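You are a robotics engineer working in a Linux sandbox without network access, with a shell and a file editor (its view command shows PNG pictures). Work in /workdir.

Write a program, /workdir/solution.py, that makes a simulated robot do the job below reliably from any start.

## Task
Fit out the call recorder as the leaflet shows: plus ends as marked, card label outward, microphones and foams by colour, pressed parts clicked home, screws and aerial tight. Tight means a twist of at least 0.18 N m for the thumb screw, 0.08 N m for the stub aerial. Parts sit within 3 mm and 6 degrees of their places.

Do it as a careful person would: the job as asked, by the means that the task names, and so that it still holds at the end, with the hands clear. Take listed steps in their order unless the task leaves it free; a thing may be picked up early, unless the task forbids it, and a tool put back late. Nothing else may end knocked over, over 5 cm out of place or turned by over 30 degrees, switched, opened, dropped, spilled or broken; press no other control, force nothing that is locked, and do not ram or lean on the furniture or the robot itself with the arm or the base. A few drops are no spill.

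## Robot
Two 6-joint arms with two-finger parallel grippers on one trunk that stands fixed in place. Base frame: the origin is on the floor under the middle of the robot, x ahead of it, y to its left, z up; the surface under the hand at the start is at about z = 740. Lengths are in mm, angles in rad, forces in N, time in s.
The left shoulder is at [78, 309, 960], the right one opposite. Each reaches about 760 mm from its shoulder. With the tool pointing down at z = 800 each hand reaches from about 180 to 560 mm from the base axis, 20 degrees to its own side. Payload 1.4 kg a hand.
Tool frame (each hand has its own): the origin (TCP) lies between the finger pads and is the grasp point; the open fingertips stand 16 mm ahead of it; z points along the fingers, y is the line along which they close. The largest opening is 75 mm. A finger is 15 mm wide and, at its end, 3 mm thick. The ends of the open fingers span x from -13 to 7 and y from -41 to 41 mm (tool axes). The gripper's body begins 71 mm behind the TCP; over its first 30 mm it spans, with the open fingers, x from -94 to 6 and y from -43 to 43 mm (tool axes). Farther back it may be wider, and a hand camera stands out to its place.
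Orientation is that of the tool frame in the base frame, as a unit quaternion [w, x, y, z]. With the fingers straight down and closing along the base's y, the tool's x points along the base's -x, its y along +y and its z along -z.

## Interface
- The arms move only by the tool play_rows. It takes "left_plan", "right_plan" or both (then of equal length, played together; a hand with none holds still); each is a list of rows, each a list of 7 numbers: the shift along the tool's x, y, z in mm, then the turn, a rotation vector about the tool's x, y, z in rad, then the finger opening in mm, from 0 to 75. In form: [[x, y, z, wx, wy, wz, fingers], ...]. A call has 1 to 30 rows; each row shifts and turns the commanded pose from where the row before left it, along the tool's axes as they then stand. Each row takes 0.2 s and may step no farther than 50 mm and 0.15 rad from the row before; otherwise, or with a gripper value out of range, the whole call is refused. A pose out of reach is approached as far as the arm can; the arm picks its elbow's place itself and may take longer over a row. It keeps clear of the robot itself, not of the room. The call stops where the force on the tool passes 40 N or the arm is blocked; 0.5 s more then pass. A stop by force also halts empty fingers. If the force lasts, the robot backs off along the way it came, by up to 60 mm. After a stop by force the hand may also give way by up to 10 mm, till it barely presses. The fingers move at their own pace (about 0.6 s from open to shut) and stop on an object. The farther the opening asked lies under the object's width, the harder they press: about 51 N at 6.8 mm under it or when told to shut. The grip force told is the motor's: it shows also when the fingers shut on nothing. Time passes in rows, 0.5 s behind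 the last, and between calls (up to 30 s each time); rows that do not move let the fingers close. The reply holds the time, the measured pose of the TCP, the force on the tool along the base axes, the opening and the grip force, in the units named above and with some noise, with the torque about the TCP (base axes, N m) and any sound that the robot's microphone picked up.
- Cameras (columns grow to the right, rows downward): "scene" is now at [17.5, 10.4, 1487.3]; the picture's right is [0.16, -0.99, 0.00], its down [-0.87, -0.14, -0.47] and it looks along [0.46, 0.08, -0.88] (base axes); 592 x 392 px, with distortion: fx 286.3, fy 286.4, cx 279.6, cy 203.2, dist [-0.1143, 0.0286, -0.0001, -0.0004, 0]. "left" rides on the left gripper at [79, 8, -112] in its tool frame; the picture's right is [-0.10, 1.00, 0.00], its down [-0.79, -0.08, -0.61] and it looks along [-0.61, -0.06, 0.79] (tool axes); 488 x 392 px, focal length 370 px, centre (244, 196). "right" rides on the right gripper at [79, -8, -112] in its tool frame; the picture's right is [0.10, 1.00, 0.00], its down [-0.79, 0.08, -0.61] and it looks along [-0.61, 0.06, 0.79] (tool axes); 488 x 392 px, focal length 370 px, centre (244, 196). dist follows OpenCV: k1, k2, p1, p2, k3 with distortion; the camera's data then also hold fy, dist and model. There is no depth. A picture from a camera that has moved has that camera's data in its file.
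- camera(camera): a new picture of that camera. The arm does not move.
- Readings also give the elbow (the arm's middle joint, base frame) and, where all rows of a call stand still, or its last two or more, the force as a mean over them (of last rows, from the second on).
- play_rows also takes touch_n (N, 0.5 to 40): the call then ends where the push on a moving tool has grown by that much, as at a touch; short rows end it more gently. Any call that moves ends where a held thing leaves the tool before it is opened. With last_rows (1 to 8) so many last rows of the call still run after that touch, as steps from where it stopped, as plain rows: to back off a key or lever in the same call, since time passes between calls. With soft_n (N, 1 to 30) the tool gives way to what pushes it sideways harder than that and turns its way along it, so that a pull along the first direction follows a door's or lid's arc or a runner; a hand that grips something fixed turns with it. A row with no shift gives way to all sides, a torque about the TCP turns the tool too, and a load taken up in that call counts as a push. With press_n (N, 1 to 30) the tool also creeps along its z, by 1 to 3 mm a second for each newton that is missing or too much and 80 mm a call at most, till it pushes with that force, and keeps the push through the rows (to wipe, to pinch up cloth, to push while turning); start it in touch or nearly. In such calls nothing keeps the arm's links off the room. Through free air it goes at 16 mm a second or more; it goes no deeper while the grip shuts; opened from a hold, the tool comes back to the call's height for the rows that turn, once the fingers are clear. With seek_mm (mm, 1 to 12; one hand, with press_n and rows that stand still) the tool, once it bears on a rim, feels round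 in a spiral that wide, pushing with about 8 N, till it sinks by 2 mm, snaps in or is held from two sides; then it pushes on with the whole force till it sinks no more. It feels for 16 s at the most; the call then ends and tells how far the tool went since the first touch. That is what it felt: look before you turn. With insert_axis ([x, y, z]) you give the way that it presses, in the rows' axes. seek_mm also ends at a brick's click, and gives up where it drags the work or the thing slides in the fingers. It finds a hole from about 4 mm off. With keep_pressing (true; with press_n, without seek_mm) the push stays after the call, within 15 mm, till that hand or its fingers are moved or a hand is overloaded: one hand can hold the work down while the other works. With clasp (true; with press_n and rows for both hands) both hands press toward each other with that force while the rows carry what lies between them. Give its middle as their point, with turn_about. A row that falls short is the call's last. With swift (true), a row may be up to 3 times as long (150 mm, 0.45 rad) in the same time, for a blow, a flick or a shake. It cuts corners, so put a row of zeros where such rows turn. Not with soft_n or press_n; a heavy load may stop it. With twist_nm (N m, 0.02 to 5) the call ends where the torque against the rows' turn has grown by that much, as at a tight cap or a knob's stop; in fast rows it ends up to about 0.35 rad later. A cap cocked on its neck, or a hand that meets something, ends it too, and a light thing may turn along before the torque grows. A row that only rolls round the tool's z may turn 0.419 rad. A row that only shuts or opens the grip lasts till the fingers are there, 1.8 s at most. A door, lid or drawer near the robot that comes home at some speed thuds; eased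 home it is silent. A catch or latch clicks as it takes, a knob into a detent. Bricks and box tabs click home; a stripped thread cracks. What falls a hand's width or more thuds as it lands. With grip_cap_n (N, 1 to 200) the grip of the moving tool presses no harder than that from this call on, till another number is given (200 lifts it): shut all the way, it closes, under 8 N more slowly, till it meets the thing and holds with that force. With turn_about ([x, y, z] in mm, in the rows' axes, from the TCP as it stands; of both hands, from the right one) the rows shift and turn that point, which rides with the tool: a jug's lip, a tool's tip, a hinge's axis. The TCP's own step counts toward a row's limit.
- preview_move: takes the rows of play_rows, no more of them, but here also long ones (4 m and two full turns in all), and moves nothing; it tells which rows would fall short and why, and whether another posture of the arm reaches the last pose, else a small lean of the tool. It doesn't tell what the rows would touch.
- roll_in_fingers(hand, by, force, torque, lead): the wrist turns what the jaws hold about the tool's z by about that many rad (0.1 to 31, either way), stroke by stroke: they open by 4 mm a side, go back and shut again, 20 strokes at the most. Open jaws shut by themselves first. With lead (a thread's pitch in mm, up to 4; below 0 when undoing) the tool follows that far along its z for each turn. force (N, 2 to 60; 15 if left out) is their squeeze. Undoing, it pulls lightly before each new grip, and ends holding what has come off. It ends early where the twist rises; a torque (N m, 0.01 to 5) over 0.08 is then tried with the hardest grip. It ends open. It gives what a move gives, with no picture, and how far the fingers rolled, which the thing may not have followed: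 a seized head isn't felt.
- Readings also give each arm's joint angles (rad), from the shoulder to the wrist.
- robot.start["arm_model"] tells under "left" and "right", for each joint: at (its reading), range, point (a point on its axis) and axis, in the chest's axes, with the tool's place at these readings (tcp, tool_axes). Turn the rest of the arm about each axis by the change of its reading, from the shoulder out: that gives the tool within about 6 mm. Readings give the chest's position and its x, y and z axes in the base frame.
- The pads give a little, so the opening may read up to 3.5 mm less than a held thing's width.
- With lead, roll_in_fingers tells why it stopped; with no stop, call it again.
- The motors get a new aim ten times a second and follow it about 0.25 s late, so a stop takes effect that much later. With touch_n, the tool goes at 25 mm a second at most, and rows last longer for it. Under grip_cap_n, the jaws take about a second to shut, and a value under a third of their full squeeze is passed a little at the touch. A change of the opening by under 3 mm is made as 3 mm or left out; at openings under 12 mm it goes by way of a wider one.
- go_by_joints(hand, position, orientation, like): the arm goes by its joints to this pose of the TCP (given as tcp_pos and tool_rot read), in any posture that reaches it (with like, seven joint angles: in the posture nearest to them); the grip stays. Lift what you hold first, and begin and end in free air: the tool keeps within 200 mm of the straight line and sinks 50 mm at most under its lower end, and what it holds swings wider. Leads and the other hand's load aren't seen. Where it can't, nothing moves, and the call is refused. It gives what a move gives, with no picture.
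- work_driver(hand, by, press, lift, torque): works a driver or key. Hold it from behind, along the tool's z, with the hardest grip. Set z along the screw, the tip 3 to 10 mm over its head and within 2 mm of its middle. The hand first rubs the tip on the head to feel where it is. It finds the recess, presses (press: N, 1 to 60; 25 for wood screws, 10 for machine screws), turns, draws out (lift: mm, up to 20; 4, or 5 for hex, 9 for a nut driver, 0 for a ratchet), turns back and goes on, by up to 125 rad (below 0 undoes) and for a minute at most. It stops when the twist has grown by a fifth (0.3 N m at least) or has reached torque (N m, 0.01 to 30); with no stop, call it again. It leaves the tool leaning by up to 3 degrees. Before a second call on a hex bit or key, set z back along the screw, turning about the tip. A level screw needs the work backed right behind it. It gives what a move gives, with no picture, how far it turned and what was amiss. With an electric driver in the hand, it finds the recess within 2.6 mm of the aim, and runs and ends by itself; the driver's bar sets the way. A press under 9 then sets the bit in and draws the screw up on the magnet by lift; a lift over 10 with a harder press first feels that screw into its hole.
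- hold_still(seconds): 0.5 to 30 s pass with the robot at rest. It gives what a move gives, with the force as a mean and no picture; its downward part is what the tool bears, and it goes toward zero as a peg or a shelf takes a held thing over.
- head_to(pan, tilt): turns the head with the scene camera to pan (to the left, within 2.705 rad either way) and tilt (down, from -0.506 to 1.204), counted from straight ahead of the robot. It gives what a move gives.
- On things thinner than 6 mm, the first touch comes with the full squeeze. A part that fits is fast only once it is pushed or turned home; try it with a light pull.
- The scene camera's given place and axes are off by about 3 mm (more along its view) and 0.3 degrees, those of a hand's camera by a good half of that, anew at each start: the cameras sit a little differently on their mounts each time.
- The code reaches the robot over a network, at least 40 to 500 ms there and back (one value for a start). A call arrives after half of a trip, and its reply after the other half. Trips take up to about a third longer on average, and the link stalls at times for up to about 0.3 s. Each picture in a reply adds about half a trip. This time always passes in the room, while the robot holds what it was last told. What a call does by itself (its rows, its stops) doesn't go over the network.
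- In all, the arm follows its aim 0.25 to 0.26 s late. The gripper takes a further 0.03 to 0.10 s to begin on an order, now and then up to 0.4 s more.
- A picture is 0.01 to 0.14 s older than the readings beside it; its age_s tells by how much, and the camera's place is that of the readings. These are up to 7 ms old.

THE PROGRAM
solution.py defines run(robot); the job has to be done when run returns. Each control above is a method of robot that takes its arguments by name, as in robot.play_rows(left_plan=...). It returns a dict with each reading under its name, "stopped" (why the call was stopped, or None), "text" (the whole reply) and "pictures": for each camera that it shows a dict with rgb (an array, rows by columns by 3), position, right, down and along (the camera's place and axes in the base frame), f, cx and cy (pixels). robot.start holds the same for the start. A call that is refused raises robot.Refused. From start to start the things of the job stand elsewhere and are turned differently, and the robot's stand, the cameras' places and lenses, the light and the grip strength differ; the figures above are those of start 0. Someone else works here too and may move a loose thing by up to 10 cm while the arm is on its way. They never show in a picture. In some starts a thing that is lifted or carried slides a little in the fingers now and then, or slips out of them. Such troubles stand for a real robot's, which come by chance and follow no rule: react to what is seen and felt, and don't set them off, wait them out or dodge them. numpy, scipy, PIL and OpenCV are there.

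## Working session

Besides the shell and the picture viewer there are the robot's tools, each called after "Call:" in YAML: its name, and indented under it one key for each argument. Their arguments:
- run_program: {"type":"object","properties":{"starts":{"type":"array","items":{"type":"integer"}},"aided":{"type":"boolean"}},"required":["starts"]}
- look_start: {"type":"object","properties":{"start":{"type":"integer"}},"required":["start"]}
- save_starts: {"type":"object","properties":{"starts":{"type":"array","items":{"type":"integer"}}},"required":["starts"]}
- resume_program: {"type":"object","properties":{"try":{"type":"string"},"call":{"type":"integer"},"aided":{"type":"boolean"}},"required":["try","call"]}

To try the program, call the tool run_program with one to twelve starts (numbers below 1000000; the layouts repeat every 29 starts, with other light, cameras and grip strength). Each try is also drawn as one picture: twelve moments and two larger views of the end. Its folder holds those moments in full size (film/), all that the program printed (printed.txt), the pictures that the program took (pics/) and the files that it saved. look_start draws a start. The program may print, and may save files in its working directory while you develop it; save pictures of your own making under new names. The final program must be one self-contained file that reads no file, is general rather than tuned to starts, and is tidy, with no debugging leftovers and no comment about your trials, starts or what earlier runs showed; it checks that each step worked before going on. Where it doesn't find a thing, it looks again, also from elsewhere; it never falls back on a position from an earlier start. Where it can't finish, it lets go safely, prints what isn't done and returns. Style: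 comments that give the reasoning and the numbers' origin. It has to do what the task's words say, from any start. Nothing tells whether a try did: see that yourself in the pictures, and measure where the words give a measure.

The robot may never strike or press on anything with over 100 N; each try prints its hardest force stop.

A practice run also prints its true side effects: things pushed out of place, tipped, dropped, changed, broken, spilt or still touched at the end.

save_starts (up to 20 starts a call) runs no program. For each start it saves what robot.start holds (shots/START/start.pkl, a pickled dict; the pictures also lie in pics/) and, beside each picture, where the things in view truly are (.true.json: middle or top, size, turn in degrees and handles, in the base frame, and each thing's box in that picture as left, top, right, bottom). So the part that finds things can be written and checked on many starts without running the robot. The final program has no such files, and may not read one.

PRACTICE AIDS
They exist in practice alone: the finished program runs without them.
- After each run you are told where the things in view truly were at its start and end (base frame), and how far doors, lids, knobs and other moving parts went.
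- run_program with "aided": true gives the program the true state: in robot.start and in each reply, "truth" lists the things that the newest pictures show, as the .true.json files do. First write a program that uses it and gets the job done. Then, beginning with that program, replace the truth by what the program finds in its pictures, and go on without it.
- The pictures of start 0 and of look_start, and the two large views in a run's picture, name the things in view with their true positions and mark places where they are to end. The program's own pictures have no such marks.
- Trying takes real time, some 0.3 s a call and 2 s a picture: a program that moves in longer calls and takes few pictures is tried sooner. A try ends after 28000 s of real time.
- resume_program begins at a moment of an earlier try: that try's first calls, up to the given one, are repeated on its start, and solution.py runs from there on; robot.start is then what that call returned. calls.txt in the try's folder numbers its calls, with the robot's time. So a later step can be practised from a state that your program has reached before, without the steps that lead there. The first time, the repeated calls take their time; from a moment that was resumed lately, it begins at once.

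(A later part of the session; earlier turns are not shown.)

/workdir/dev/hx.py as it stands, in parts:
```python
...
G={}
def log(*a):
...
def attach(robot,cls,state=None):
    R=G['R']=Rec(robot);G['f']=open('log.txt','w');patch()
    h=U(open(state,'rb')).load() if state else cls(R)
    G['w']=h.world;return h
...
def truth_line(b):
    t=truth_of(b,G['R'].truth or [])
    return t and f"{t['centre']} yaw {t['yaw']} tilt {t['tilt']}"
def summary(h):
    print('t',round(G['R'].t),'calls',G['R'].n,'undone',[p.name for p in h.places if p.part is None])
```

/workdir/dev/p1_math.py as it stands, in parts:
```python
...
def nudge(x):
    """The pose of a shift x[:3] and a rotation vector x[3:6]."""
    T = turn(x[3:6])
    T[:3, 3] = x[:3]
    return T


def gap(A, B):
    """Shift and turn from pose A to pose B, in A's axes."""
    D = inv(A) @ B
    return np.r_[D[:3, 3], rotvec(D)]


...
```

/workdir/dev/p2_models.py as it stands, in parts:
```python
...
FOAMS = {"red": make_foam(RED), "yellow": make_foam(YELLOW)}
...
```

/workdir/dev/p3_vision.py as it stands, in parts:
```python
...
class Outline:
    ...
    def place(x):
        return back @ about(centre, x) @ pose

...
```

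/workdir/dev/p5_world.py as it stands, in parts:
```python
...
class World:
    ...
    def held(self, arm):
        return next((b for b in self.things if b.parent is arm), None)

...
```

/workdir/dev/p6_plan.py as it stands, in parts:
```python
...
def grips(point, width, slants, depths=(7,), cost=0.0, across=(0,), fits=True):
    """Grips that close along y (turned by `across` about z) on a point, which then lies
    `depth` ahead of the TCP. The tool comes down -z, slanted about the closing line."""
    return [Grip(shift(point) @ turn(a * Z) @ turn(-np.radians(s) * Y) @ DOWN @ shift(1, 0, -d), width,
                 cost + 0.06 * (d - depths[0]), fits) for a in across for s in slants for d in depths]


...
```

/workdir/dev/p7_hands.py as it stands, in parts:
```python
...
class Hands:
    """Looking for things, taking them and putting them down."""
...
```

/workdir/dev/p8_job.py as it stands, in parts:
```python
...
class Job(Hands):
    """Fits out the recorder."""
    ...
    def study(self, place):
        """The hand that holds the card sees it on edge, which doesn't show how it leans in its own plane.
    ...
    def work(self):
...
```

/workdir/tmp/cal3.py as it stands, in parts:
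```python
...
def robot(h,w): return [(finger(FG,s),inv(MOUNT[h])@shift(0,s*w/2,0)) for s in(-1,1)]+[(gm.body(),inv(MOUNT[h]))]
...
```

```bash
cd /workdir && cat > dev/drv_x.py <<'E'
import sys; sys.path.insert(0,'/workdir/dev')
from hx import *
GRIPS[FOAMS['yellow']]=grips((0,0,33),31.8,ANY,(6,))
if not hasattr(Job,'_x'):
    Job._x=1
    glide0,feel0,fit0,adv0=Hands.glide,Job.feel,Job.fit,Job.advance
    def glide(s,arm,T,step=10.0,rest=2):
        part=s.world.held(arm)
        if part and part.kind.soft and step==3 and G.get('in'):
            start=arm.pose
            for k in (1,2,3,4):
                glide0(s,arm,start@nudge(gap(start,T)*k/4),3,rest);s.robot.camera(camera=arm.name)
                log('stage',k,round((arm.pose-start)[2,3],1),truth_line(part))
            G['in']=0
        else: glide0(s,arm,T,step,rest)
    def feel(s,aim,depth):
        r=feel0(s,aim,depth)
        if aim.part.kind.soft: G['in']=1;log('stage 0',truth_line(aim.part))
        return r
    def fit(s,arm,place):
        if place.name=='card' and not place.misses: s.study(place)
        fit0(s,arm,place)
        if place.name=='card': s.study(place)
    def advance(s,p):
        return True if p.name.split()[-1] not in('card','microphone','foam') else adv0(s,p)
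    Job.glide,Job.feel,Job.fit,Job.advance=glide,feel,fit,advance
def run(robot):
    h=attach(robot,Job);G["most"]=10;G["cap"]=800;G['tr']=0;G['in']=0
    try: h.work()
    except Capped: print('capped')
    summary(h)
E
cp dev/drv_x.py solution.py && python -c "
import solution
print('ok')"; cat dev/p2_models.py
```

```text
ok
from p1_math import *

# ------------------------------------------------------------------ models
# Sizes were measured from pictures of the parts, and colours are as they look
# from above once the table's is scaled to MAT's. Each thing's z axis points up as it
# stands or is fitted, from its lowest point; a cell's runs from minus to plus.
TABLE = 740.0
MAT, GREEN, GREY, HOLE, BLACK, STEEL, BRASS, RED, YELLOW, ORANGE, BLUE, WHITE, WOOD, PAPER = range(14)
PAINTS = np.float32([(180, 166, 136), (80, 84, 55), (106, 101, 89), (18, 17, 14), (46, 44, 40), (118, 113, 103),
                     (140, 100, 42), (145, 44, 35), (180, 142, 32), (165, 100, 45), (50, 58, 78), (215, 206, 192),
                     (187, 156, 109), (205, 195, 177)])

# Places in the case: x runs along the deck toward the yellow socket, y toward the deck.
FLOOR, RIM, DECK, LID_TOP = 7.0, 28.0, 40.0, 45.0
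CRADLES = [(-56, 2), (-56, -44), (8, 2), (8, -44)]
SLOT, RING, STUD = (66, -46), (66, 2), (0, 60.3)
BOSSES = [(-102.2, -21), (102.2, -21)]
SOCKETS = {"red": (-85, 60.3), "yellow": (85, 60.3)}
HOLDER = shift(-78, -35, 8.6)       # where the card stands on the board


def slab(xs, ys, zs):
    """A box for the collision test."""
    low, high = np.sort([xs, ys, zs], 1).T
    return shift((low + high) / 2), (high - low) / 2, False


def drum(radius, zs, centre=(0, 0)):
    """An upright cylinder for the collision test."""
    return shift(*centre, np.mean(zs)), np.array([radius, radius, (zs[1] - zs[0]) / 2]), True


class Kind:
    """A sort of thing: how it looks, the room it takes and how it can rest.
    A rest is (tilt of its axis, height of its middle over what it rests on)."""

    def __init__(self, mesh, solids, rests=((0, None),), turns=1, weight=0.0):
        self.mesh, self.solids, self.weight = mesh, solids, weight      # the weight in N, where it matters
        self.soft = False
        self.twin = None            # the turn end for end, where the thing then looks much the same
        self.turns = turns          # how often it looks the same in a full turn; 0 if round
        self.length = mesh.points[:, 2].max()
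        self.middle = np.array([0, 0, self.length / 2])
        self.size = np.linalg.norm(mesh.points - self.middle, axis=1).max()
        self.big = self.size > 100
        self.rests = [(tilt, self.length / 2 if height is None else height) for tilt, height in rests]
        self.tilts = [tilt for tilt, height in rests if tilt or height is None]       # those on a bare top
        self.dots = mesh.dots(self.size / (9 if self.big else 6.5))
        balls = []
        for pose, half, is_round in solids:
            r = min(half.min(), 14)
            lines = [np.linspace(r - h, h - r, int((h - r) / max(r, 8) + 1.8)) for h in half]
            points = np.stack(np.meshgrid(*lines), -1).reshape(-1, 3)
            if is_round:
                points = points[np.hypot(*points[:, :2].T) <= half[0] - r + 0.01] if r == half[0] else \
                    np.vstack([circle(half[0] - r, (0, 0, z), 8) for z in lines[2]])
            balls += [(*p, r) for p in apply(pose, points)]
        self.balls = np.array(balls)


def make_case():
    m = Mesh()
    m.box((-115, 115), (39.7, 81), (2.6, DECK), GREEN)
    m.loft([[(d - 115, d - 81, z), (115 - d, d - 81, z), (115 - d, 38.8 - d, z), (d - 115, 38.8 - d, z)]
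            for d, z in ((0, 2.6), (0, RIM), (2.8, RIM), (2.8, FLOOR))], [None, GREEN, GREEN, GREEN, GREY])
    m.lathe([(2.9, DECK), (2.9, 48)], [None, BRASS, BRASS], STUD)
    m.lathe([(12.9, FLOOR), (12.9, 15.3), (9.9, 15.3), (9.9, FLOOR + 0.1)], [None, BLACK, BLACK, BLACK, GREY], RING)
    m.box((51, 81), (-51.5, -40.5), (FLOOR, 19), GREY, sure=False)
    solids = [slab((-115, 115), (39.7, 81), (0, DECK)), slab((-115, 115), (-81, 39), (0, FLOOR)),
              slab((-115, 115), (-81, -78.2), (0, RIM)), slab((-115, 115), (36, 39), (0, RIM)),
              drum(3, (DECK, 49), STUD), drum(13, (FLOOR, 16), RING), slab((51, 81), (-51.5, -40.5), (FLOOR, 20))]
    for s, colour, boss, socket in zip((-1, 1), (RED, YELLOW), BOSSES, SOCKETS.values()):
        m.box((s * 92.15, s * 112.2), (-30.1, -11.9), (FLOOR, RIM + 0.3), GREEN)
        m.face(circle(3.07, (*boss, RIM + 0.4)), HOLE)
        m.face(circle(14, (*socket, DECK + 0.1), 32), colour)
        m.face(circle(6.1, (*socket, DECK + 0.2)), HOLE)
        solids += [slab((s * 112, s * 115), (-81, 39), (0, RIM)), slab((s * 92, s * 113), (-30, -12), (0, RIM))]
    for x, y in CRADLES:
        m.patch((x + 1.2, x + 12.2), (y - 2, y + 2), FLOOR + 0.1, RED)
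        m.patch((x + 4.7, x + 8.7), (y - 5.5, y + 5.5), FLOOR + 0.1, RED)
        for s in (-1, 1):
            m.box((x + s * 26, x + s * 29), (y - 7, y + 7), (FLOOR, 27.7), STEEL, sure=False)
            for t in (-1, 1):
                m.box((x + s * 16.85, x + s * 22.25), (y + t * 13.65, y + t * 15.65), (FLOOR, 21.1), BLACK)
            solids += [slab((x + s * 25, x + s * 29), (y - 7, y + 7), (FLOOR, 28)),
                       slab((x + s * 17, x + s * 22), (y - 15.6, y + 15.6), (FLOOR, 21))]
    return Kind(m.done(creases=True), solids, weight=8.5)


def make_lid():
    m = Mesh()
    m.box((-115, 115), (-59.9, 59.9), (6, 22.8), GREEN)       # it stands on four tabs, 6 mm high
    m.loft([[(d - 35, d - 7, z), (35 - d, d - 7, z), (35 - d, 7 - d, z), (d - 35, 7 - d, z)]
            for d, z in ((0.3, 22.8), (0.3, 39.3), (1.7, 41))], [None, BLACK, BLACK, BLACK])       # the handle
    for x, _ in BOSSES:
        m.face(circle(3.5, (x, 0, 22.9)), HOLE)
    return Kind(m.done(creases=True), [slab((-115, 115), (-60, 60), (0, 23)), slab((-35, 35), (-7, 7), (23, 41))], weight=2.2)


def make_plank(length, width, height, fittings=()):
    m, boxes = Mesh(), [((-length, length), (-width, width), (0, height)), *fittings]
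    for box in boxes:
        m.box(*box, WOOD, sure=box is boxes[0])
    return Kind(m.done(creases=True), [slab(*box) for box in boxes], turns=2)


def make_leaflet():
    """An A3 sheet on a stand, leaning back by 33 degrees. It is known by its three darkest pictures."""
    lean, m, dark = turn(0.57 * Y), Mesh(), Mesh()
    m.face(apply(lean, [(0, 210, 2), (0, -210, 2), (0, -210, 301), (0, 210, 301)]), PAPER)
    for corners in ([(-77, 14), (-173, 14), (-173, 81), (-77, 81)], [(69, 42), (3, 14), (-19, 53), (45, 76)],
                    [(190, 136), (128, 112), (111, 135), (172, 159)]):
        for mesh in (m, dark):
            mesh.face(apply(lean, [(-0.3, y, z) for y, z in corners]), GREEN)
    kind = Kind(m.done(), [(lean @ shift(20, 0, 150), np.array([25, 212, 158]), False)])
    kind.dots = dark.done().dots(8)
    return kind


def make_card():
    m = Mesh()
    m.box((-11.95, 11.95), (-1, 1), (0, 32), BLUE)
    m.face([(-9.7, -1.1, 14.6), (9.7, -1.1, 14.6), (9.7, -1.1, 29.1), (-9.7, -1.1, 29.1)], WHITE)
    m.stub = 25     # seen on edge, only its 2 mm wide ends tell where it lies in its own plane
    return Kind(m.done(), [slab((-12, 12), (-1.5, 1.5), (0, 32))])


def make_round(profile, colours, drums, rests, steel=None, twin=None):
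    """A turned part, maybe with a steel end. Turned over about the height `twin`, it looks much the same."""
    m = Mesh()
    m.lathe(profile, colours)
    if steel:
        m.lathe(steel, [STEEL] * len(steel) + [None])
    kind = Kind(m.done(), [drum(r, zs) for r, *zs in drums], rests, turns=0)
    kind.twin = twin and about(twin * Z, np.r_[0, 0, 0, 0, np.pi, 0])
    return kind


def make_microphone(colour):
    return make_round([(9.7, 12.2), (10.1, 12.6), (10.1, 31.4), (9.7, 31.8), (7.8, 31.8), (7.8, 63.5), (6.1, 65.2)],
                      [colour] * 5 + [BLACK] * 3, [(5, 0, 12), (10.5, 12, 32), (8, 32, 65)],
                      [(1.64, 10), (0, 20.6)], steel=[(4, 0), (4.9, 1), (4.9, 12.2)])


def make_foam(colour):
    kind = make_round([(13.5, 0), (15.9, 3), (15.9, 28.8), (13.2, 37), (7.5, 39.3), (2, 40)], [colour] * 7,
                      [(16, 0, 40)], [(0, None), (1.57, 16)], twin=19.5)
    kind.soft = True
    return kind


CASE, LID, LEAFLET, CARD = make_case(), make_lid(), make_leaflet(), make_card()
BLOCK = make_plank(120, 60.2, 30)
# The board has sixteen pegs and, at x = -78, the card's holder.
BOARD = make_plank(110, 65, 8.6, [((-93, -63), (-40, -30), (8.6, 21))] + [
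    ((x - 3, x + 3), (y - 2, y + 2), (8.6, 13)) for x in (-23, 14, 51, 88) for y in (-46.7, -23.3, 23.3, 46.7)])
CELL = make_round([(10.8, 0), (12.7, 0), (12.7, 31.6), (12.7, 47.4), (12.5, 48.1), (10.8, 48.1)],
                  [STEEL, BLUE, BLUE, ORANGE, BLUE, BLUE, STEEL], [(13, 0, 48.5)], [(1.571, 13), (0, None)], twin=24)
DRIER = make_round([(8.7, 0), (9.35, 0.7), (9.35, 9.1), (9.35, 20.9), (9.35, 29.3), (8.7, 30)],
                   [WHITE, WHITE, WHITE, ORANGE, WHITE, WHITE, WHITE], [(9.5, 0, 30)], [(0, None), (1.571, 9.5)])
SCREW = make_round([(11.4, 31.8), (12.75, 33.1), (12.75, 44.4), (11.4, 45.8)], [BLACK] * 5,
                   [(3, 0, 23), (6, 23, 32), (12.7, 32, 46)], [(1.571, 12.6), (1.26, 9), (np.pi, None), (0, 0)],
                   steel=[(1.7, 0), (2.7, 1.5), (2.7, 23), (6, 23), (6, 31.8)], twin=38.8)
SCREW_HEAD = 38.8 * Z
AERIAL = make_round([(10.4, 0), (10.4, 4.7), (10.4, 20), (4.4, 27), (4.4, 60.2), (3.4, 68.3)],
                    [BRASS, BRASS] + [BLACK] * 5, [(10.5, 0, 23), (4.5, 23, 69)], [(0, None), (1.571, 10.5), (1.71, 7.5)])
MICROPHONES = {"red": make_microphone(RED), "yellow": make_microphone(YELLOW)}
FOAMS = {"red": make_foam(RED), "yellow": make_foam(YELLOW)}

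# A finger's sections: z, x of its far edge, y of its inner and outer faces. Its near face is at x = 6.2.
SECTIONS = np.array([(-61, -76, 3.1, 24.5), (-53.1, -66.5, 3.1, 25.25), (-10.6, -29.6, 0.97, 7.55),
                     (2.7, -16.8, 0, 5.17), (16.2, -4.65, 0.03, 2.8)])


def make_finger(s):
    m = Mesh()
    m.loft([[(x, s * a, z), (6.2, s * a, z), (6.2, s * b, z), (x, s * b, z)][::s] for z, x, a, b in SECTIONS], [BLACK] * 6)
    return m.done()


def make_cover(*box):
    m = Mesh()
    m.box(*box, BLACK, sure=False)
    return m.done()


FINGERS = {s: make_finger(s) for s in (-1, 1)}
RACK, BODY = make_cover((-12, 6.5), (-31, 31), (-72, -61)), make_cover((-92, 4), (-43, 43), (-105, -71))


def hand_meshes(side, opening):
    """The fingers, the rack that the hand's camera sees on the outer one, and the gripper's body."""
    return [*((FINGERS[s], shift(0, s * opening / 2, 0)) for s in (-1, 1)),
            (RACK, shift(0, side * (opening / 2 - 6), 0)), (BODY, np.eye(4))]
```

Call:
run_program:
  starts: [69]
  aided: true

```text
start 69: the program ran to its end; ended at 971 s after 524 calls; force stops 0; side effects: none; picture: runs/031_start69/film.png
truly, at the start (base frame, mm): recorder case middle [478.0, -50.0, 764.0], turned -90.0 degrees; drier canister middle [600.0, -11.0, 755.0], turned 70.0 degrees; recorder lid middle [691.0, 261.0, 760.0], turned -81.0 degrees; recorder cell middle [338.0, -102.0, 753.0], turned -154.0 degrees; recorder cell middle [299.0, -37.0, 753.0], turned -114.0 degrees; recorder cell middle [445.0, 404.0, 753.0], turned -1.0 degrees; recorder cell middle [456.0, 78.0, 753.0], turned 0.0 degrees; memory card middle [430.0, 293.0, 765.0], turned -90.0 degrees; thumb screw middle [355.0, -238.0, 753.0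], turned -89.0 degrees; thumb screw middle [300.0, -416.0, 752.0], turned -136.0 degrees; stub aerial middle [492.0, -400.0, 804.0], turned -90.0 degrees; red microphone middle [565.0, -208.0, 750.0], turned -38.0 degrees; yellow microphone middle [584.0, -274.0, 750.0], turned -69.0 degrees; red foam windshield middle [427.0, -235.0, 790.0], turned -90.0 degrees; yellow foam windshield middle [427.0, -295.0, 790.0], turned -90.0 degrees; drilled block middle [460.0, -325.0, 759.0], turned -90.0 degrees
truly, at the end (base frame, mm): recorder case middle [340.0, -52.0, 764.0], turned -120.0 degrees; drier canister middle [600.0, -11.0, 755.0], turned 70.0 degrees; recorder lid middle [691.0, 261.0, 760.0], turned -81.0 degrees; recorder cell middle [317.0, 202.0, 753.0], turned 45.0 degrees; recorder cell middle [275.0, 124.0, 753.0], turned 45.0 degrees; recorder cell middle [445.0, 404.0, 753.0], turned -1.0 degrees; recorder cell middle [456.0, 78.0, 753.0], turned 0.0 degrees; memory card middle [267.0, -86.0, 762.0], turned -120.0 degrees; thumb screw middle [355.0, -238.0, 753.0], turned -89.0 degrees; thumb screw middle [300.0, -416.0, 752.0], turned -136.0 degrees; stub aerial middle [492.0, -400.0, 804.0], turned -90.0 degrees; red microphone middle [435.0, -9.0, 801.0], turned -90.0 degrees; yellow microphone middle [349.0, -156.0, 801.0], turned -50.0 degrees; red foam windshield middle [435.0, -9.0, 829.0], turned -75.0 degrees; yellow foam windshield middle [349.0, -156.0, 829.0], turned -75.0 degrees
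t 971 calls 524 undone ['cell', 'cell', 'cell', 'cell', 'drier', 'lid', 'thumb screw', 'thumb screw', 'aerial']
```

Call:
run_program:
  starts: [76,77,80,86]
  aided: true

```text
start 76: the program ran to its end; ended at 922 s after 440 calls; force stops 0; side effects: rec foam is still touched; picture: runs/032_start76/film.png
truly, at the start (base frame, mm): recorder case middle [566.0, 107.0, 764.0], turned -94.0 degrees; drier canister middle [471.0, 533.0, 755.0], turned 48.0 degrees; recorder lid middle [765.0, 471.0, 760.0], turned 22.0 degrees; recorder cell middle [368.0, 379.0, 753.0], turned 80.0 degrees; recorder cell middle [442.0, 293.0, 758.0], turned -178.0 degrees; recorder cell middle [713.0, 150.0, 753.0], turned 90.0 degrees; recorder cell middle [393.0, 89.0, 753.0], turned -18.0 degrees; thumb screw middle [377.0, -162.0, 752.0], turned -148.0 degrees; thumb screw middle [393.0, -341.0, 752.0], turned -129.0 degrees; red microphone middle [543.0, -41.0, 750.0], turned -61.0 degrees; yellow microphone middle [585.0, -146.0, 750.0], turned -29.0 degrees; red foam windshield middle [477.0, -85.0, 790.0], turned -90.0 degrees; yellow foam windshield middle [477.0, -145.0, 790.0], turned -90.0 degrees; drilled block middle [510.0, -175.0, 759.0], turned -90.0 degrees; cell board middle [533.0, 365.0, 750.0], turned -93.0 degrees
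truly, at the end (base frame, mm): recorder case middle [302.0, -4.0, 764.0], turned -91.0 degrees; drier canister middle [471.0, 533.0, 755.0], turned 48.0 degrees; recorder lid middle [765.0, 471.0, 760.0], turned 22.0 degrees; recorder cell middle [368.0, 379.0, 753.0], turned 80.0 degrees; recorder cell middle [442.0, 293.0, 758.0], turned -178.0 degrees; recorder cell middle [311.0, 201.0, 753.0], turned 45.0 degrees; memory card middle [255.0, -69.0, 763.0], turned -90.0 degrees; thumb screw middle [377.0, -162.0, 752.0], turned -148.0 degrees; thumb screw middle [393.0, -341.0, 752.0], turned -129.0 degrees; red microphone middle [362.0, 81.0, 801.0], turned 120.0 degrees; yellow microphone middle [361.0, -89.0, 801.0], turned 153.0 degrees; red foam windshield middle [364.0, 82.0, 907.0], turned -93.0 degrees; yellow foam windshield middle [497.0, -87.0, 790.0], turned -58.0 degrees; drilled block middle [510.0, -175.0, 759.0], turned -90.0 degrees; cell board middle [532.0, 365.0, 750.0], turned -93.0 degrees
capped
t 922 calls 440 undone ['cell', 'cell', 'cell', 'cell', 'drier', 'lid', 'thumb screw', 'thumb screw', 'aerial', 'red foam', 'yellow foam']

start 77: the program ran to its end; ended at 628 s after 308 calls; force stops 0; side effects: none; picture: runs/032_start77/film.png
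truly, at the start (base frame, mm): recorder case middle [610.0, 62.0, 764.0], turned 7.0 degrees; drier canister middle [262.0, 142.0, 755.0], turned 74.0 degrees; recorder lid middle [630.0, 334.0, 760.0], turned -77.0 degrees; recorder cell middle [405.0, -17.0, 753.0], turned 24.0 degrees; recorder cell middle [425.0, 350.0, 762.0], turned -9.0 degrees; recorder cell middle [317.0, 332.0, 753.0], turned 7.0 degrees; recorder cell middle [382.0, 113.0, 753.0], turned 57.0 degrees; memory card middle [421.0, 380.0, 765.0], turned -90.0 degrees; thumb screw middle [513.0, -285.0, 770.0], turned -100.0 degrees; thumb screw middle [251.0, -296.0, 753.0], turned 155.0 degrees; stub aerial middle [566.0, -340.0, 804.0], turned -100.0 degrees; red microphone middle [657.0, -173.0, 750.0], turned -23.0 degrees; yellow microphone middle [622.0, -269.0, 750.0], turned -31.0 degrees; red foam windshield middle [532.0, -166.0, 790.0], turned -100.0 degrees; yellow foam windshield middle [521.0, -225.0, 790.0], turned -100.0 degrees; cell board middle [455.0, 302.0, 750.0], turned -90.0 degrees
truly, at the end (base frame, mm): recorder case middle [306.0, -44.0, 764.0], turned -90.0 degrees; drier canister middle [262.0, 142.0, 755.0], turned 74.0 degrees; recorder lid middle [630.0, 334.0, 760.0], turned -77.0 degrees; recorder cell middle [315.0, 129.0, 753.0], turned -90.0 degrees; recorder cell middle [424.0, 349.0, 762.0], turned -8.0 degrees; recorder cell middle [317.0, 332.0, 753.0], turned 7.0 degrees; recorder cell middle [382.0, 113.0, 753.0], turned 57.0 degrees; memory card middle [260.0, -110.0, 762.0], turned -90.0 degrees; thumb screw middle [512.0, -285.0, 770.0], turned -100.0 degrees; thumb screw middle [251.0, -296.0, 753.0], turned 155.0 degrees; stub aerial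 middle [566.0, -340.0, 804.0], turned -100.0 degrees; red microphone middle [365.0, 42.0, 801.0], turned 123.0 degrees; yellow microphone middle [622.0, -269.0, 750.0], turned -32.0 degrees; red foam windshield middle [530.0, -166.0, 790.0], turned -100.0 degrees; yellow foam windshield middle [433.0, -1.0, 760.0], turned -47.0 degrees; cell board middle [454.0, 302.0, 750.0], turned -90.0 degrees
capped
t 628 calls 308 undone ['cell', 'cell', 'cell', 'cell', 'drier', 'lid', 'thumb screw', 'thumb screw', 'aerial', 'yellow microphone', 'red foam', 'yellow foam']

start 80: the program ran to its end; ended at 974 s after 544 calls; force stops 0; side effects: none; picture: runs/032_start80/film.png
truly, at the start (base frame, mm): recorder case middle [434.0, -153.0, 764.0], turned 176.0 degrees; drier canister middle [711.0, -127.0, 755.0], turned -141.0 degrees; recorder lid middle [700.0, 200.0, 760.0], turned -108.0 degrees; recorder cell middle [699.0, -68.0, 753.0], turned -171.0 degrees; recorder cell middle [506.0, -22.0, 753.0], turned -144.0 degrees; recorder cell middle [255.0, 136.0, 753.0], turned 120.0 degrees; recorder cell middle [603.0, -207.0, 753.0], turned 37.0 degrees; memory card middle [415.0, 210.0, 765.0], turned -88.0 degrees; thumb screw middle [435.0, -487.0, 770.0], turned -89.0 degrees; thumb screw middle [317.0, -525.0, 749.0], turned 27.0 degrees; stub aerial middle [497.0, -532.0, 804.0], turned -89.0 degrees; red microphone middle [600.0, -342.0, 750.0], turned 126.0 degrees; yellow microphone middle [575.0, -404.0, 750.0], turned -14.0 degrees; red foam windshield middle [431.0, -367.0, 790.0], turned -89.0 degrees; yellow foam windshield middle [431.0, -427.0, 790.0], turned -89.0 degrees; cell board middle [453.0, 133.0, 750.0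], turned -88.0 degrees
truly, at the end (base frame, mm): recorder case middle [382.0, -119.0, 764.0], turned 165.0 degrees; drier canister middle [711.0, -127.0, 755.0], turned -141.0 degrees; recorder lid middle [700.0, 200.0, 760.0], turned -108.0 degrees; recorder cell middle [699.0, -68.0, 753.0], turned -171.0 degrees; recorder cell middle [506.0, -22.0, 753.0], turned -144.0 degrees; recorder cell middle [255.0, 136.0, 753.0], turned 120.0 degrees; recorder cell middle [603.0, -207.0, 753.0], turned 37.0 degrees; memory card middle [329.0, -57.0, 762.0], turned 166.0 degrees; thumb screw middle [435.0, -487.0, 770.0], turned -89.0 degrees; thumb screw middle [317.0, -525.0, 749.0], turned 27.0 degrees; stub aerial middle [497.0, -532.0, 804.0], turned -89.0 degrees; red microphone middle [449.0, -198.0, 801.0], turned -120.0 degrees; yellow microphone middle [284.0, -155.0, 801.0], turned -52.0 degrees; red foam windshield middle [449.0, -198.0, 829.0], turned -45.0 degrees; yellow foam windshield middle [284.0, -155.0, 829.0], turned -68.0 degrees; drilled block middle [464.0, -457.0, 759.0], turned -89.0 degrees
t 974 calls 544 undone ['cell', 'cell', 'cell', 'cell', 'drier', 'lid', 'thumb screw', 'thumb screw', 'aerial']

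start 86: the program ran to its end; ended at 905 s after 478 calls; force stops 0; side effects: none; picture: runs/032_start86/film.png
truly, at the start (base frame, mm): recorder case middle [446.0, 119.0, 764.0], turned 9.0 degrees; drier canister middle [647.0, 420.0, 755.0], turned 85.0 degrees; recorder lid middle [802.0, 387.0, 760.0], turned 104.0 degrees; recorder cell middle [436.0, 353.0, 761.0], turned -8.0 degrees; recorder cell middle [350.0, 388.0, 753.0], turned 151.0 degrees; recorder cell middle [666.0, 333.0, 753.0], turned -139.0 degrees; recorder cell middle [638.0, 155.0, 753.0], turned -144.0 degrees; memory card middle [471.0, 420.0, 765.0], turned -89.0 degrees; thumb screw middle [279.0, -174.0, 753.0], turned -10.0 degrees; thumb screw middle [512.0, -377.0, 749.0], turned -93.0 degrees; red microphone middle [588.0, -100.0, 750.0], turned -27.0 degrees; yellow microphone middle [540.0, -145.0, 790.0], turned -90.0 degrees; red foam windshield middle [477.0, -85.0, 790.0], turned -90.0 degrees; yellow foam windshield middle [477.0, -145.0, 790.0], turned -90.0 degrees; drilled block middle [510.0, -175.0, 759.0], turned -90.0 degrees; cell board middle [508.0, 343.0, 750.0], turned -89.0 degrees
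truly, at the end (base frame, mm): recorder case middle [312.0, 2.0, 764.0], turned -90.0 degrees; drier canister middle [647.0, 420.0, 755.0], turned 85.0 degrees; recorder lid middle [802.0, 387.0, 760.0], turned 104.0 degrees; recorder cell middle [435.0, 352.0, 761.0], turned -8.0 degrees; recorder cell middle [350.0, 388.0, 753.0], turned 151.0 degrees; recorder cell middle [666.0, 333.0, 753.0], turned -139.0 degrees; recorder cell middle [638.0, 155.0, 753.0], turned -144.0 degrees; memory card middle [266.0, -64.0, 762.0], turned -89.0 degrees; thumb screw middle [279.0, -174.0, 753.0], turned -10.0 degrees; thumb screw middle [512.0, -377.0, 749.0], turned -93.0 degrees; stub aerial middle [542.0, -250.0, 804.0], turned -90.0 degrees; red microphone middle [371.0, 87.0, 801.0], turned 54.0 degrees; yellow microphone middle [372.0, -83.0, 801.0], turned -121.0 degrees; red foam windshield middle [371.0, 87.0, 829.0], turned -49.0 degrees; yellow foam windshield middle [372.0, -83.0, 829.0], turned 132.0 degrees
t 905 calls 478 undone ['cell', 'cell', 'cell', 'cell', 'drier', 'lid', 'thumb screw', 'thumb screw', 'aerial']
```

```bash
cd /workdir && cat tmp/f.sh; . tmp/f.sh; for r in 031_start69 032_start76 032_start77 032_start80 032_start86; do echo == $r; grep -E '!!|=====|stage|study|check|relay|drag ' runs/$r/log.txt | cut -c1-230; done
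```

```text
f(){ grep -v "trim \|     move\|still?" /workdir/runs/$1/log.txt | sed 's/np.float64//g' | awk -F'[][ ]' -v a=$2 -v b=$3 '$2>=a && $2<=b' | cut -c1-${4:-200}; }
g(){ grep "!!\|relay\|case to\|thud\|crack\|drag \|=====\|check .* False False\|check .* False True" /workdir/runs/$1/log.txt | sed 's/np.float64//g; s/  */ /g' | awk -F'[][ ]' -v a=${2:-0} -v b=${3:-9999} '$2>=a && $2<=b' | cut -c1-${4:-125}; }
== 031_start69
[41 119] relay cell 1 left 4.1 [262.99 102.99 752.71] [ 0.71  0.71 -0.  ]
[69 176] relay cell 2 left 5.3 [302.99 182.99 752.71] [ 0.71  0.71 -0.  ]
[126 288] ===== card card left 2.5 [-0.02  0.01 -1.  ] [430.0, 293.0, 765.0] yaw -90.0 tilt 0
[144 337] study True [ 1.69  0.05  1.41  0.   -0.03  0.  ] [-0.02 -0.    1.  ] card:[1.9 0.1 1.8] case:[4.3 0.3 0.4] [379.0, 221.0, 879.0] yaw 0.0 tilt 0 ov/0144.jpg
[189 419] study True [ 0.02 -0.46 -0.41 -0.    0.    0.01] [-0. -0.  1.] card:[ 3.4 -0.5  1. ] case:[ 3.8 -0.7  0.3] [267.0, -86.0, 762.0] yaw -120.0 tilt 0 ov/0189.jpg
[189 419] check card True True 1 True [ 0.45 -0.41  0.01] [267.0, -86.0, 762.0] yaw -120.0 tilt 0 [340.0, -52.0, 764.0] yaw -120.0 tilt 0
[189 419] ===== red microphone red microphone right 6.6 [ 0.1   0.47 -0.88] [565.0, -208.0, 750.0] yaw -38.0 tilt 94
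[257 537] check red microphone False False 0 True [0.17 1.3  0.01] [435.0, -9.0, 802.0] yaw -90.0 tilt 0 [340.0, -52.0, 764.0] yaw -120.0 tilt 0
[280 576] check red microphone True True 1 True [ 0.21 -0.02  0.  ] [435.0, -9.0, 801.0] yaw -90.0 tilt 0 [340.0, -52.0, 764.0] yaw -120.0 tilt 0
[280 576] relay yellow microphone right 13.4 [ 280.   -207.48  752.25] [-0.   -1.   -0.07]
[311 635] ===== yellow microphone yellow microphone right 5.1 [ 0.    0.63 -0.78] [268.0, -241.0, 750.0] yaw -154.0 tilt 94
[326 662] !! Trying again: stopped in row 7 (right hand): the held thing left the tool; the commanded pose is now the measured one
[332 672] ===== yellow microphone yellow microphone right 6.3 [ 0.2   0.6  -0.77] [270.0, -298.0, 750.0] yaw -179.0 tilt 94
[368 733] check yellow microphone False False 0 True [1.16 1.02 0.03] [349.0, -156.0, 802.0] yaw -50.0 tilt 0 [340.0, -52.0, 764.0] yaw -120.0 tilt 0
[390 770] check yellow microphone True True 1 True [1.88 0.36 0.03] [349.0, -156.0, 801.0] yaw -50.0 tilt 0 [340.0, -52.0, 764.0] yaw -120.0 tilt 0
[390 770] ===== red foam red foam right 2.6 [-0.  0. -1.] [427.0, -235.0, 790.0] yaw -90.0 tilt 0
[421 821] stage 0 [436.0, -11.0, 841.0] yaw -76.0 tilt 6
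[423 824] stage 1 -4.0 [436.0, -11.0, 839.0] yaw -76.0 tilt 5
[425 826] stage 2 -7.0 [436.0, -10.0, 836.0] yaw -75.0 tilt 4
[427 828] stage 3 -11.8 [435.0, -10.0, 832.0] yaw -75.0 tilt 3
[429 830] stage 4 -13.6 [435.0, -9.0, 830.0] yaw -75.0 tilt 0
[435 838] check red foam False False 0 True [ 0.32 -1.35  0.01] [435.0, -9.0, 830.0] yaw -75.0 tilt 0 [340.0, -52.0, 764.0] yaw -120.0 tilt 0
[448 858] check red foam True True 1 True [ 0.34 -0.96  0.01] [435.0, -9.0, 829.0] yaw -75.0 tilt 0 [340.0, -52.0, 764.0] yaw -120.0 tilt 0
[448 858] ===== yellow foam yellow foam right 2.3 [ 0.01 -0.01 -1.  ] [427.0, -295.0, 790.0] yaw -90.0 tilt 0
[494 926] stage 0 [349.0, -156.0, 843.0] yaw -75.0 tilt 1
[496 928] stage 1 -6.6 [349.0, -156.0, 837.0] yaw -75.0 tilt 1
[498 930] stage 2 -8.2 [349.0, -156.0, 835.0] yaw -75.0 tilt 1
[500 932] stage 3 -14.9 [349.0, -156.0, 830.0] yaw -76.0 tilt 0
[502 934] stage 4 -17.1 [349.0, -156.0, 830.0] yaw -75.0 tilt 0
[508 943] check yellow foam False False 0 True [ 0.85 -1.8   0.01] [349.0, -156.0, 830.0] yaw -75.0 tilt 0 [340.0, -52.0, 764.0] yaw -120.0 tilt 0
[521 963] check yellow foam True True 1 True [ 0.22 -0.38  0.01] [349.0, -156.0, 829.0] yaw -75.0 tilt 0 [340.0, -52.0, 764.0] yaw -120.0 tilt 0
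[524 971] !! Not fitted: cell, cell, cell, cell, drier, lid, thumb screw, thumb screw, aerial
== 032_start76
[70 172] relay cell 3 left 4.7 [302.99 182.99 752.71] [ 0.71  0.71 -0.  ]
[121 263] ===== card card left 2.6 [-0. -0. -1.] [503.0, 445.0, 765.0] yaw -93.0 tilt 0
[138 300] study True [-5.15  0.06  2.82  0.    0.12  0.  ] [ 0.12 -0.    0.99] card:[2.2 1.7 3.3] case:[4.1 0.4 2.3] [374.0, 218.0, 879.0] yaw 0.0 tilt 3 ov/0138.jpg
[184 381] study True [ 0.43 -0.63 -1.75 -0.01 -0.06  0.02] [0.02 0.06 1.  ] card:[ 4.2 -1.2  0.7] case:[ 4.2 -0.2  2.2] [255.0, -68.0, 763.0] yaw -90.0 tilt 4 ov/0184.jpg
[184 381] check card True True 1 True [ 0.75 -1.79  0.07] [255.0, -68.0, 763.0] yaw -90.0 tilt 4 [302.0, -4.0, 764.0] yaw -91.0 tilt 0
[184 381] relay red microphone left 21.7 [480.    47.48 752.25] [ 0.    1.   -0.07]
[220 450] ===== red microphone red microphone left 5.3 [-0.03 -0.64 -0.77] [468.0, 81.0, 750.0] yaw 13.0 tilt 94
[250 499] check red microphone False False 0 True [1.33 0.21 0.04] [362.0, 80.0, 802.0] yaw 120.0 tilt 0 [302.0, -4.0, 764.0] yaw -91.0 tilt 0
[272 533] check red microphone True True 1 True [ 1.42 -0.41  0.02] [362.0, 81.0, 801.0] yaw 120.0 tilt 0 [302.0, -4.0, 764.0] yaw -91.0 tilt 0
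[272 533] relay yellow microphone right 22.5 [ 320.   -167.48  752.25] [-0.   -1.   -0.07]
[305 603] ===== yellow microphone yellow microphone right 5.0 [-0.01  0.64 -0.77] [307.0, -202.0, 750.0] yaw -20.0 tilt 94
[334 650] check yellow microphone False False 0 True [1.18 1.68 0.03] [361.0, -90.0, 802.0] yaw 153.0 tilt 0 [302.0, -4.0, 764.0] yaw -91.0 tilt 0
[358 686] check yellow microphone True True 1 True [0.49 0.78 0.  ] [361.0, -89.0, 801.0] yaw 153.0 tilt 0 [302.0, -4.0, 764.0] yaw -91.0 tilt 0
[358 686] ===== red foam red foam right 2.8 [ 0.22  0.14 -0.97] [424.0, -138.0, 760.0] yaw -35.0 tilt 180
[364 694] !! Trying again: the red foam is not where it was
[371 706] ===== red foam red foam right 2.7 [ 0.25  0.01 -0.97] [424.0, -138.0, 760.0] yaw -35.0 tilt 180
[412 771] !! Trying again: the red foam did not find its way in
[416 777] !! Trying again: there is nowhere to put the red foam
[419 794] !! Trying again: there is nowhere to put the red foam
[422 812] !! Trying again: there is nowhere to put the red foam
[425 831] !! Trying again: there is nowhere to put the red foam
[428 848] !! Trying again: there is nowhere to put the red foam
[431 866] !! Trying again: there is nowhere to put the red foam
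[434 885] !! Trying again: there is nowhere to put the red foam
[437 903] !! Trying again: there is nowhere to put the red foam
[440 922] !! Trying again: there is nowhere to put the red foam
== 032_start77
[35 88] relay cell 3 left 5.0 [320.   144.05 752.71] [-0. -1. -0.]
[90 193] ===== card card left 2.8 [-0.   -0.26 -0.97] [421.0, 380.0, 765.0] yaw -90.0 tilt 0
[106 228] study True [-0.36  0.04  1.44  0.   -0.01  0.  ] [0.24 0.   0.97] card:[ 1.  -2.4  1.1] case:[ 0.  -5.6  0.4] [379.0, 222.0, 879.0] yaw 0.0 tilt 14 ov/0106.jpg
[155 309] study True [ 0.04 -0.62 -0.78 -0.01  0.   -0.  ] [ 0.01 -0.    1.  ] card:[-0.5 -5.3  0.5] case:[-0.4 -6.   0.2] [260.0, -110.0, 762.0] yaw -90.0 tilt 0 ov/0155.jpg
[155 309] check card True True 1 True [ 0.43 -0.78  0.01] [260.0, -110.0, 762.0] yaw -90.0 tilt 0 [306.0, -43.0, 764.0] yaw -90.0 tilt 0
[155 309] relay yellow foam right 4.1 [440.   0. 740.] [0. 0. 1.]
[205 390] relay red microphone right 19.0 [480.    47.48 752.25] [ 0.    1.   -0.07]
[231 436] ===== red microphone red microphone left 5.5 [ 0.01 -0.5  -0.87] [482.0, 81.0, 750.0] yaw 28.0 tilt 94
[266 496] check red microphone False False 0 True [0.18 1.52 0.01] [365.0, 42.0, 802.0] yaw 123.0 tilt 0 [306.0, -43.0, 764.0] yaw -90.0 tilt 0
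[287 532] check red microphone True True 1 True [0.5 0.5 0. ] [365.0, 42.0, 801.0] yaw 123.0 tilt 0 [306.0, -44.0, 764.0] yaw -90.0 tilt 0
[287 532] !! Trying again: the yellow microphone is out of reach
[290 544] !! Trying again: the yellow microphone is out of reach
[292 553] !! Trying again: the yellow microphone is out of reach
[294 563] !! Trying again: the yellow microphone is out of reach
[296 572] !! Trying again: the yellow microphone is out of reach
[298 582] !! Trying again: the yellow microphone is out of reach
[300 591] !! Trying again: the yellow microphone is out of reach
[302 601] !! Trying again: the yellow microphone is out of reach
[304 610] !! Trying again: the yellow microphone is out of reach
[306 620] !! Trying again: the yellow microphone is out of reach
[308 628] !! Trying again: the yellow microphone is out of reach
== 032_start80
[60 144] ===== card card left 2.7 [-0.02  0.   -1.  ] [415.0, 210.0, 765.0] yaw -88.0 tilt 0
[82 191] study True [ 0.22  0.   -0.4   0.   -0.    0.  ] [ 0.01 -0.    1.  ] card:[-1.3 -1.2 -0.8] case:[-9.3 -1.5  3.5] [381.0, 222.0, 880.0] yaw -180.0 tilt 0 ov/0082.jpg
[119 249] !! Trying again: the card did not go down into its place
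[127 266] study True [-1.42  0.56  3.59  0.01 -0.01 -0.01] [ 0.01 -0.    1.  ] card:[-2.5 -2.5  4.1] case:[-8.3 -1.5  1.7] [385.0, 224.0, 880.0] yaw 180.0 tilt 0 ov/0127.jpg
[173 342] study True [-0.12  0.86 -0.86  0.02  0.01  0.01] [-0.01  0.02  1.  ] card:[-8.4 -2.7  1.7] case:[-8.2 -2.5  1.5] [330.0, -57.0, 762.0] yaw 166.0 tilt 1 ov/0173.jpg
[173 342] check card True True 1 True [ 0.63 -0.86  0.02] [330.0, -57.0, 762.0] yaw 166.0 tilt 1 [382.0, -118.0, 764.0] yaw 165.0 tilt 0
[173 342] relay red microphone right 10.5 [320.    47.48 752.25] [ 0.    1.   -0.07]
[179 366] !! Trying again: the red microphone is not where it was
[186 381] relay red microphone right 11.6 [343.   103.   752.25] [-0.71 -0.71 -0.07]
[190 392] !! Trying again: the red microphone is not where it was
[196 406] relay red microphone right 12.5 [320.    47.48 752.25] [ 0.    1.   -0.07]
[200 420] !! Trying again: the red microphone is not where it was
[206 430] relay red microphone right 13.1 [343.   103.   752.25] [-0.71 -0.71 -0.07]
[211 448] !! Trying again: the red microphone is not where it was
[219 460] relay red microphone right 13.3 [297.    63.   752.25] [ 0.71 -0.71 -0.07]
[253 521] ===== red microphone red microphone right 7.1 [-0.47  0.16 -0.87] [331.0, 47.0, 750.0] yaw 33.0 tilt 94
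[293 588] check red microphone False False 0 True [0.4  2.32 0.01] [449.0, -198.0, 802.0] yaw -120.0 tilt 0 [382.0, -118.0, 764.0] yaw 165.0 tilt 0
[316 628] check red microphone True True 1 True [0.13 0.67 0.02] [449.0, -198.0, 801.0] yaw -120.0 tilt 0 [382.0, -118.0, 764.0] yaw 165.0 tilt 0
[316 628] ===== yellow microphone yellow microphone right 10.4 [-0.13 -0.63 -0.77] [575.0, -404.0, 750.0] yaw -14.0 tilt 94
[394 746] check yellow microphone False False 0 True [1.03 0.54 0.01] [284.0, -156.0, 802.0] yaw -52.0 tilt 0 [382.0, -119.0, 764.0] yaw 165.0 tilt 0
[415 782] check yellow microphone True True 1 True [ 0.24 -1.77  0.01] [284.0, -155.0, 801.0] yaw -52.0 tilt 0 [382.0, -119.0, 764.0] yaw 165.0 tilt 0
[415 782] ===== red foam red foam right 2.3 [ 0. -0. -1.] [431.0, -367.0, 790.0] yaw -89.0 tilt 0
[454 840] stage 0 [450.0, -200.0, 847.0] yaw -48.0 tilt 6
[456 842] stage 1 -4.1 [450.0, -200.0, 842.0] yaw -47.0 tilt 6
[458 844] stage 2 -9.6 [449.0, -199.0, 838.0] yaw -46.0 tilt 5
[460 846] stage 3 -13.7 [449.0, -199.0, 834.0] yaw -46.0 tilt 3
[462 847] stage 4 -18.3 [449.0, -199.0, 830.0] yaw -46.0 tilt 1
[468 856] check red foam False False 0 True [ 0.89 -2.7   0.01] [449.0, -198.0, 830.0] yaw -45.0 tilt 0 [382.0, -119.0, 764.0] yaw 165.0 tilt 0
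[481 877] check red foam True True 1 True [ 0.3  -0.37  0.  ] [449.0, -198.0, 829.0] yaw -45.0 tilt 0 [382.0, -119.0, 764.0] yaw 165.0 tilt 0
[481 877] ===== yellow foam yellow foam right 2.3 [-0.01 -0.   -1.  ] [431.0, -427.0, 790.0] yaw -89.0 tilt 0
[514 929] stage 0 [284.0, -158.0, 849.0] yaw -80.0 tilt 8
[516 932] stage 1 -4.6 [284.0, -160.0, 849.0] yaw -77.0 tilt 15
[518 934] stage 2 -9.3 [284.0, -161.0, 847.0] yaw -73.0 tilt 19
[520 936] stage 3 -13.2 [284.0, -161.0, 846.0] yaw -71.0 tilt 18
[522 938] stage 4 -17.0 [284.0, -161.0, 845.0] yaw -69.0 tilt 18
[528 946] check yellow foam False False 0 True [0.38 0.88 0.01] [284.0, -155.0, 830.0] yaw -68.0 tilt 0 [382.0, -119.0, 764.0] yaw 165.0 tilt 0
[541 964] check yellow foam True True 1 True [0.29 0.38 0.  ] [284.0, -155.0, 829.0] yaw -68.0 tilt 0 [382.0, -119.0, 764.0] yaw 165.0 tilt 0
[544 974] !! Not fitted: cell, cell, cell, cell, drier, lid, thumb screw, thumb screw, aerial
== 032_start86
[62 168] ===== card card left 2.5 [ 0. -0. -1.] [471.0, 420.0, 765.0] yaw -89.0 tilt 0
[79 204] study True [-0.61  0.   -0.7  -0.    0.01  0.  ] [ 0.02 -0.01  1.  ] card:[-3.6  2.3  0.9] case:[-4.3  0.8  2.6] [383.0, 218.0, 876.0] yaw 0.0 tilt 1 ov/0079.jpg
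[125 285] study True [ 0.23 -0.46 -3.18  0.   -0.01  0.03] [0.   0.01 1.  ] card:[-4.6  0.4  0.5] case:[-4.3  0.6  2.5] [266.0, -64.0, 762.0] yaw -89.0 tilt 1 ov/0125.jpg
[125 285] check card True True 1 True [ 0.48 -3.18  0.03] [266.0, -64.0, 762.0] yaw -89.0 tilt 1 [312.0, 2.0, 764.0] yaw -90.0 tilt 0
[129 302] drag red microphone right 1.31 [24.25 14.    0.  ] [ 0.36  0.14 -0.92] [ 0.36 -0.93 -0.  ] [-1.59 -0.92 11.09] [588.0, -100.0, 750.0] yaw -27.0 tilt 94
[148 342] drag red microphone right 0.73 [27.05  7.25  0.  ] [ 0.37  0.14 -0.92] [ 0.35 -0.94 -0.  ] [-6.6  -1.77 11.16] [593.0, -107.0, 750.0] yaw 20.0 tilt 94
[164 374] relay yellow microphone left 6.9 [297.   177.   752.25] [ 0.71  0.71 -0.07]
[199 441] relay red microphone right 15.4 [ 360.   -167.48  752.25] [-0.   -1.   -0.07]
[225 495] ===== red microphone red microphone right 4.9 [ 0.    0.63 -0.78] [352.0, -205.0, 750.0] yaw 3.0 tilt 94
[261 549] check red microphone False False 0 True [0.79 1.61 0.01] [372.0, 87.0, 802.0] yaw 54.0 tilt 0 [312.0, 2.0, 764.0] yaw -90.0 tilt 0
[284 592] check red microphone True True 1 True [0.28 0.48 0.01] [371.0, 87.0, 801.0] yaw 54.0 tilt 0 [312.0, 2.0, 764.0] yaw -90.0 tilt 0
[284 592] ===== yellow microphone yellow microphone left 5.1 [-0.34 -0.35 -0.87] [325.0, 195.0, 750.0] yaw -69.0 tilt 94
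[317 645] check yellow microphone False False 0 True [1.81 3.72 0.03] [372.0, -83.0, 802.0] yaw -122.0 tilt 0 [312.0, 2.0, 764.0] yaw -90.0 tilt 0
[339 686] check yellow microphone True True 1 True [1.43 2.43 0.02] [372.0, -83.0, 801.0] yaw -121.0 tilt 0 [312.0, 2.0, 764.0] yaw -90.0 tilt 0
[339 686] ===== red foam red foam right 2.8 [-0.  0. -1.] [477.0, -85.0, 790.0] yaw -90.0 tilt 0
[379 743] stage 0 [373.0, 86.0, 841.0] yaw -49.0 tilt 7
[381 745] stage 1 -3.1 [372.0, 87.0, 837.0] yaw -49.0 tilt 4
[383 747] stage 2 -4.3 [373.0, 87.0, 837.0] yaw -49.0 tilt 5
[385 748] stage 3 -8.0 [372.0, 87.0, 835.0] yaw -50.0 tilt 4
[387 750] stage 4 -12.5 [372.0, 87.0, 830.0] yaw -51.0 tilt 0
[393 758] check red foam False False 0 True [ 0.83 -1.77  0.01] [372.0, 87.0, 830.0] yaw -51.0 tilt 0 [312.0, 2.0, 764.0] yaw -90.0 tilt 0
[408 789] check red foam True True 1 True [ 0.06 -0.29  0.  ] [371.0, 87.0, 829.0] yaw -49.0 tilt 0 [312.0, 2.0, 764.0] yaw -90.0 tilt 0
[408 789] ===== yellow foam yellow foam right 2.4 [-0.   -0.01 -1.  ] [477.0, -145.0, 790.0] yaw -90.0 tilt 0
[446 856] stage 0 [372.0, -83.0, 845.0] yaw 128.0 tilt 0
[448 858] stage 1 -5.9 [372.0, -83.0, 839.0] yaw 129.0 tilt 1
[450 860] stage 2 -8.1 [372.0, -83.0, 836.0] yaw 129.0 tilt 1
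[452 862] stage 3 -14.1 [372.0, -83.0, 832.0] yaw 130.0 tilt 1
[454 863] stage 4 -16.4 [372.0, -83.0, 831.0] yaw 131.0 tilt 1
[460 871] check yellow foam False False 0 True [ 0.87 -1.6   0.  ] [372.0, -83.0, 830.0] yaw 132.0 tilt 0 [312.0, 2.0, 764.0] yaw -90.0 tilt 0
[475 896] check yellow foam True True 1 True [ 0.33 -0.68  0.01] [372.0, -83.0, 829.0] yaw 132.0 tilt 0 [312.0, 2.0, 764.0] yaw -90.0 tilt 0
[478 905] !! Not fitted: cell, cell, cell, cell, drier, lid, thumb screw, thumb screw, aerial
```

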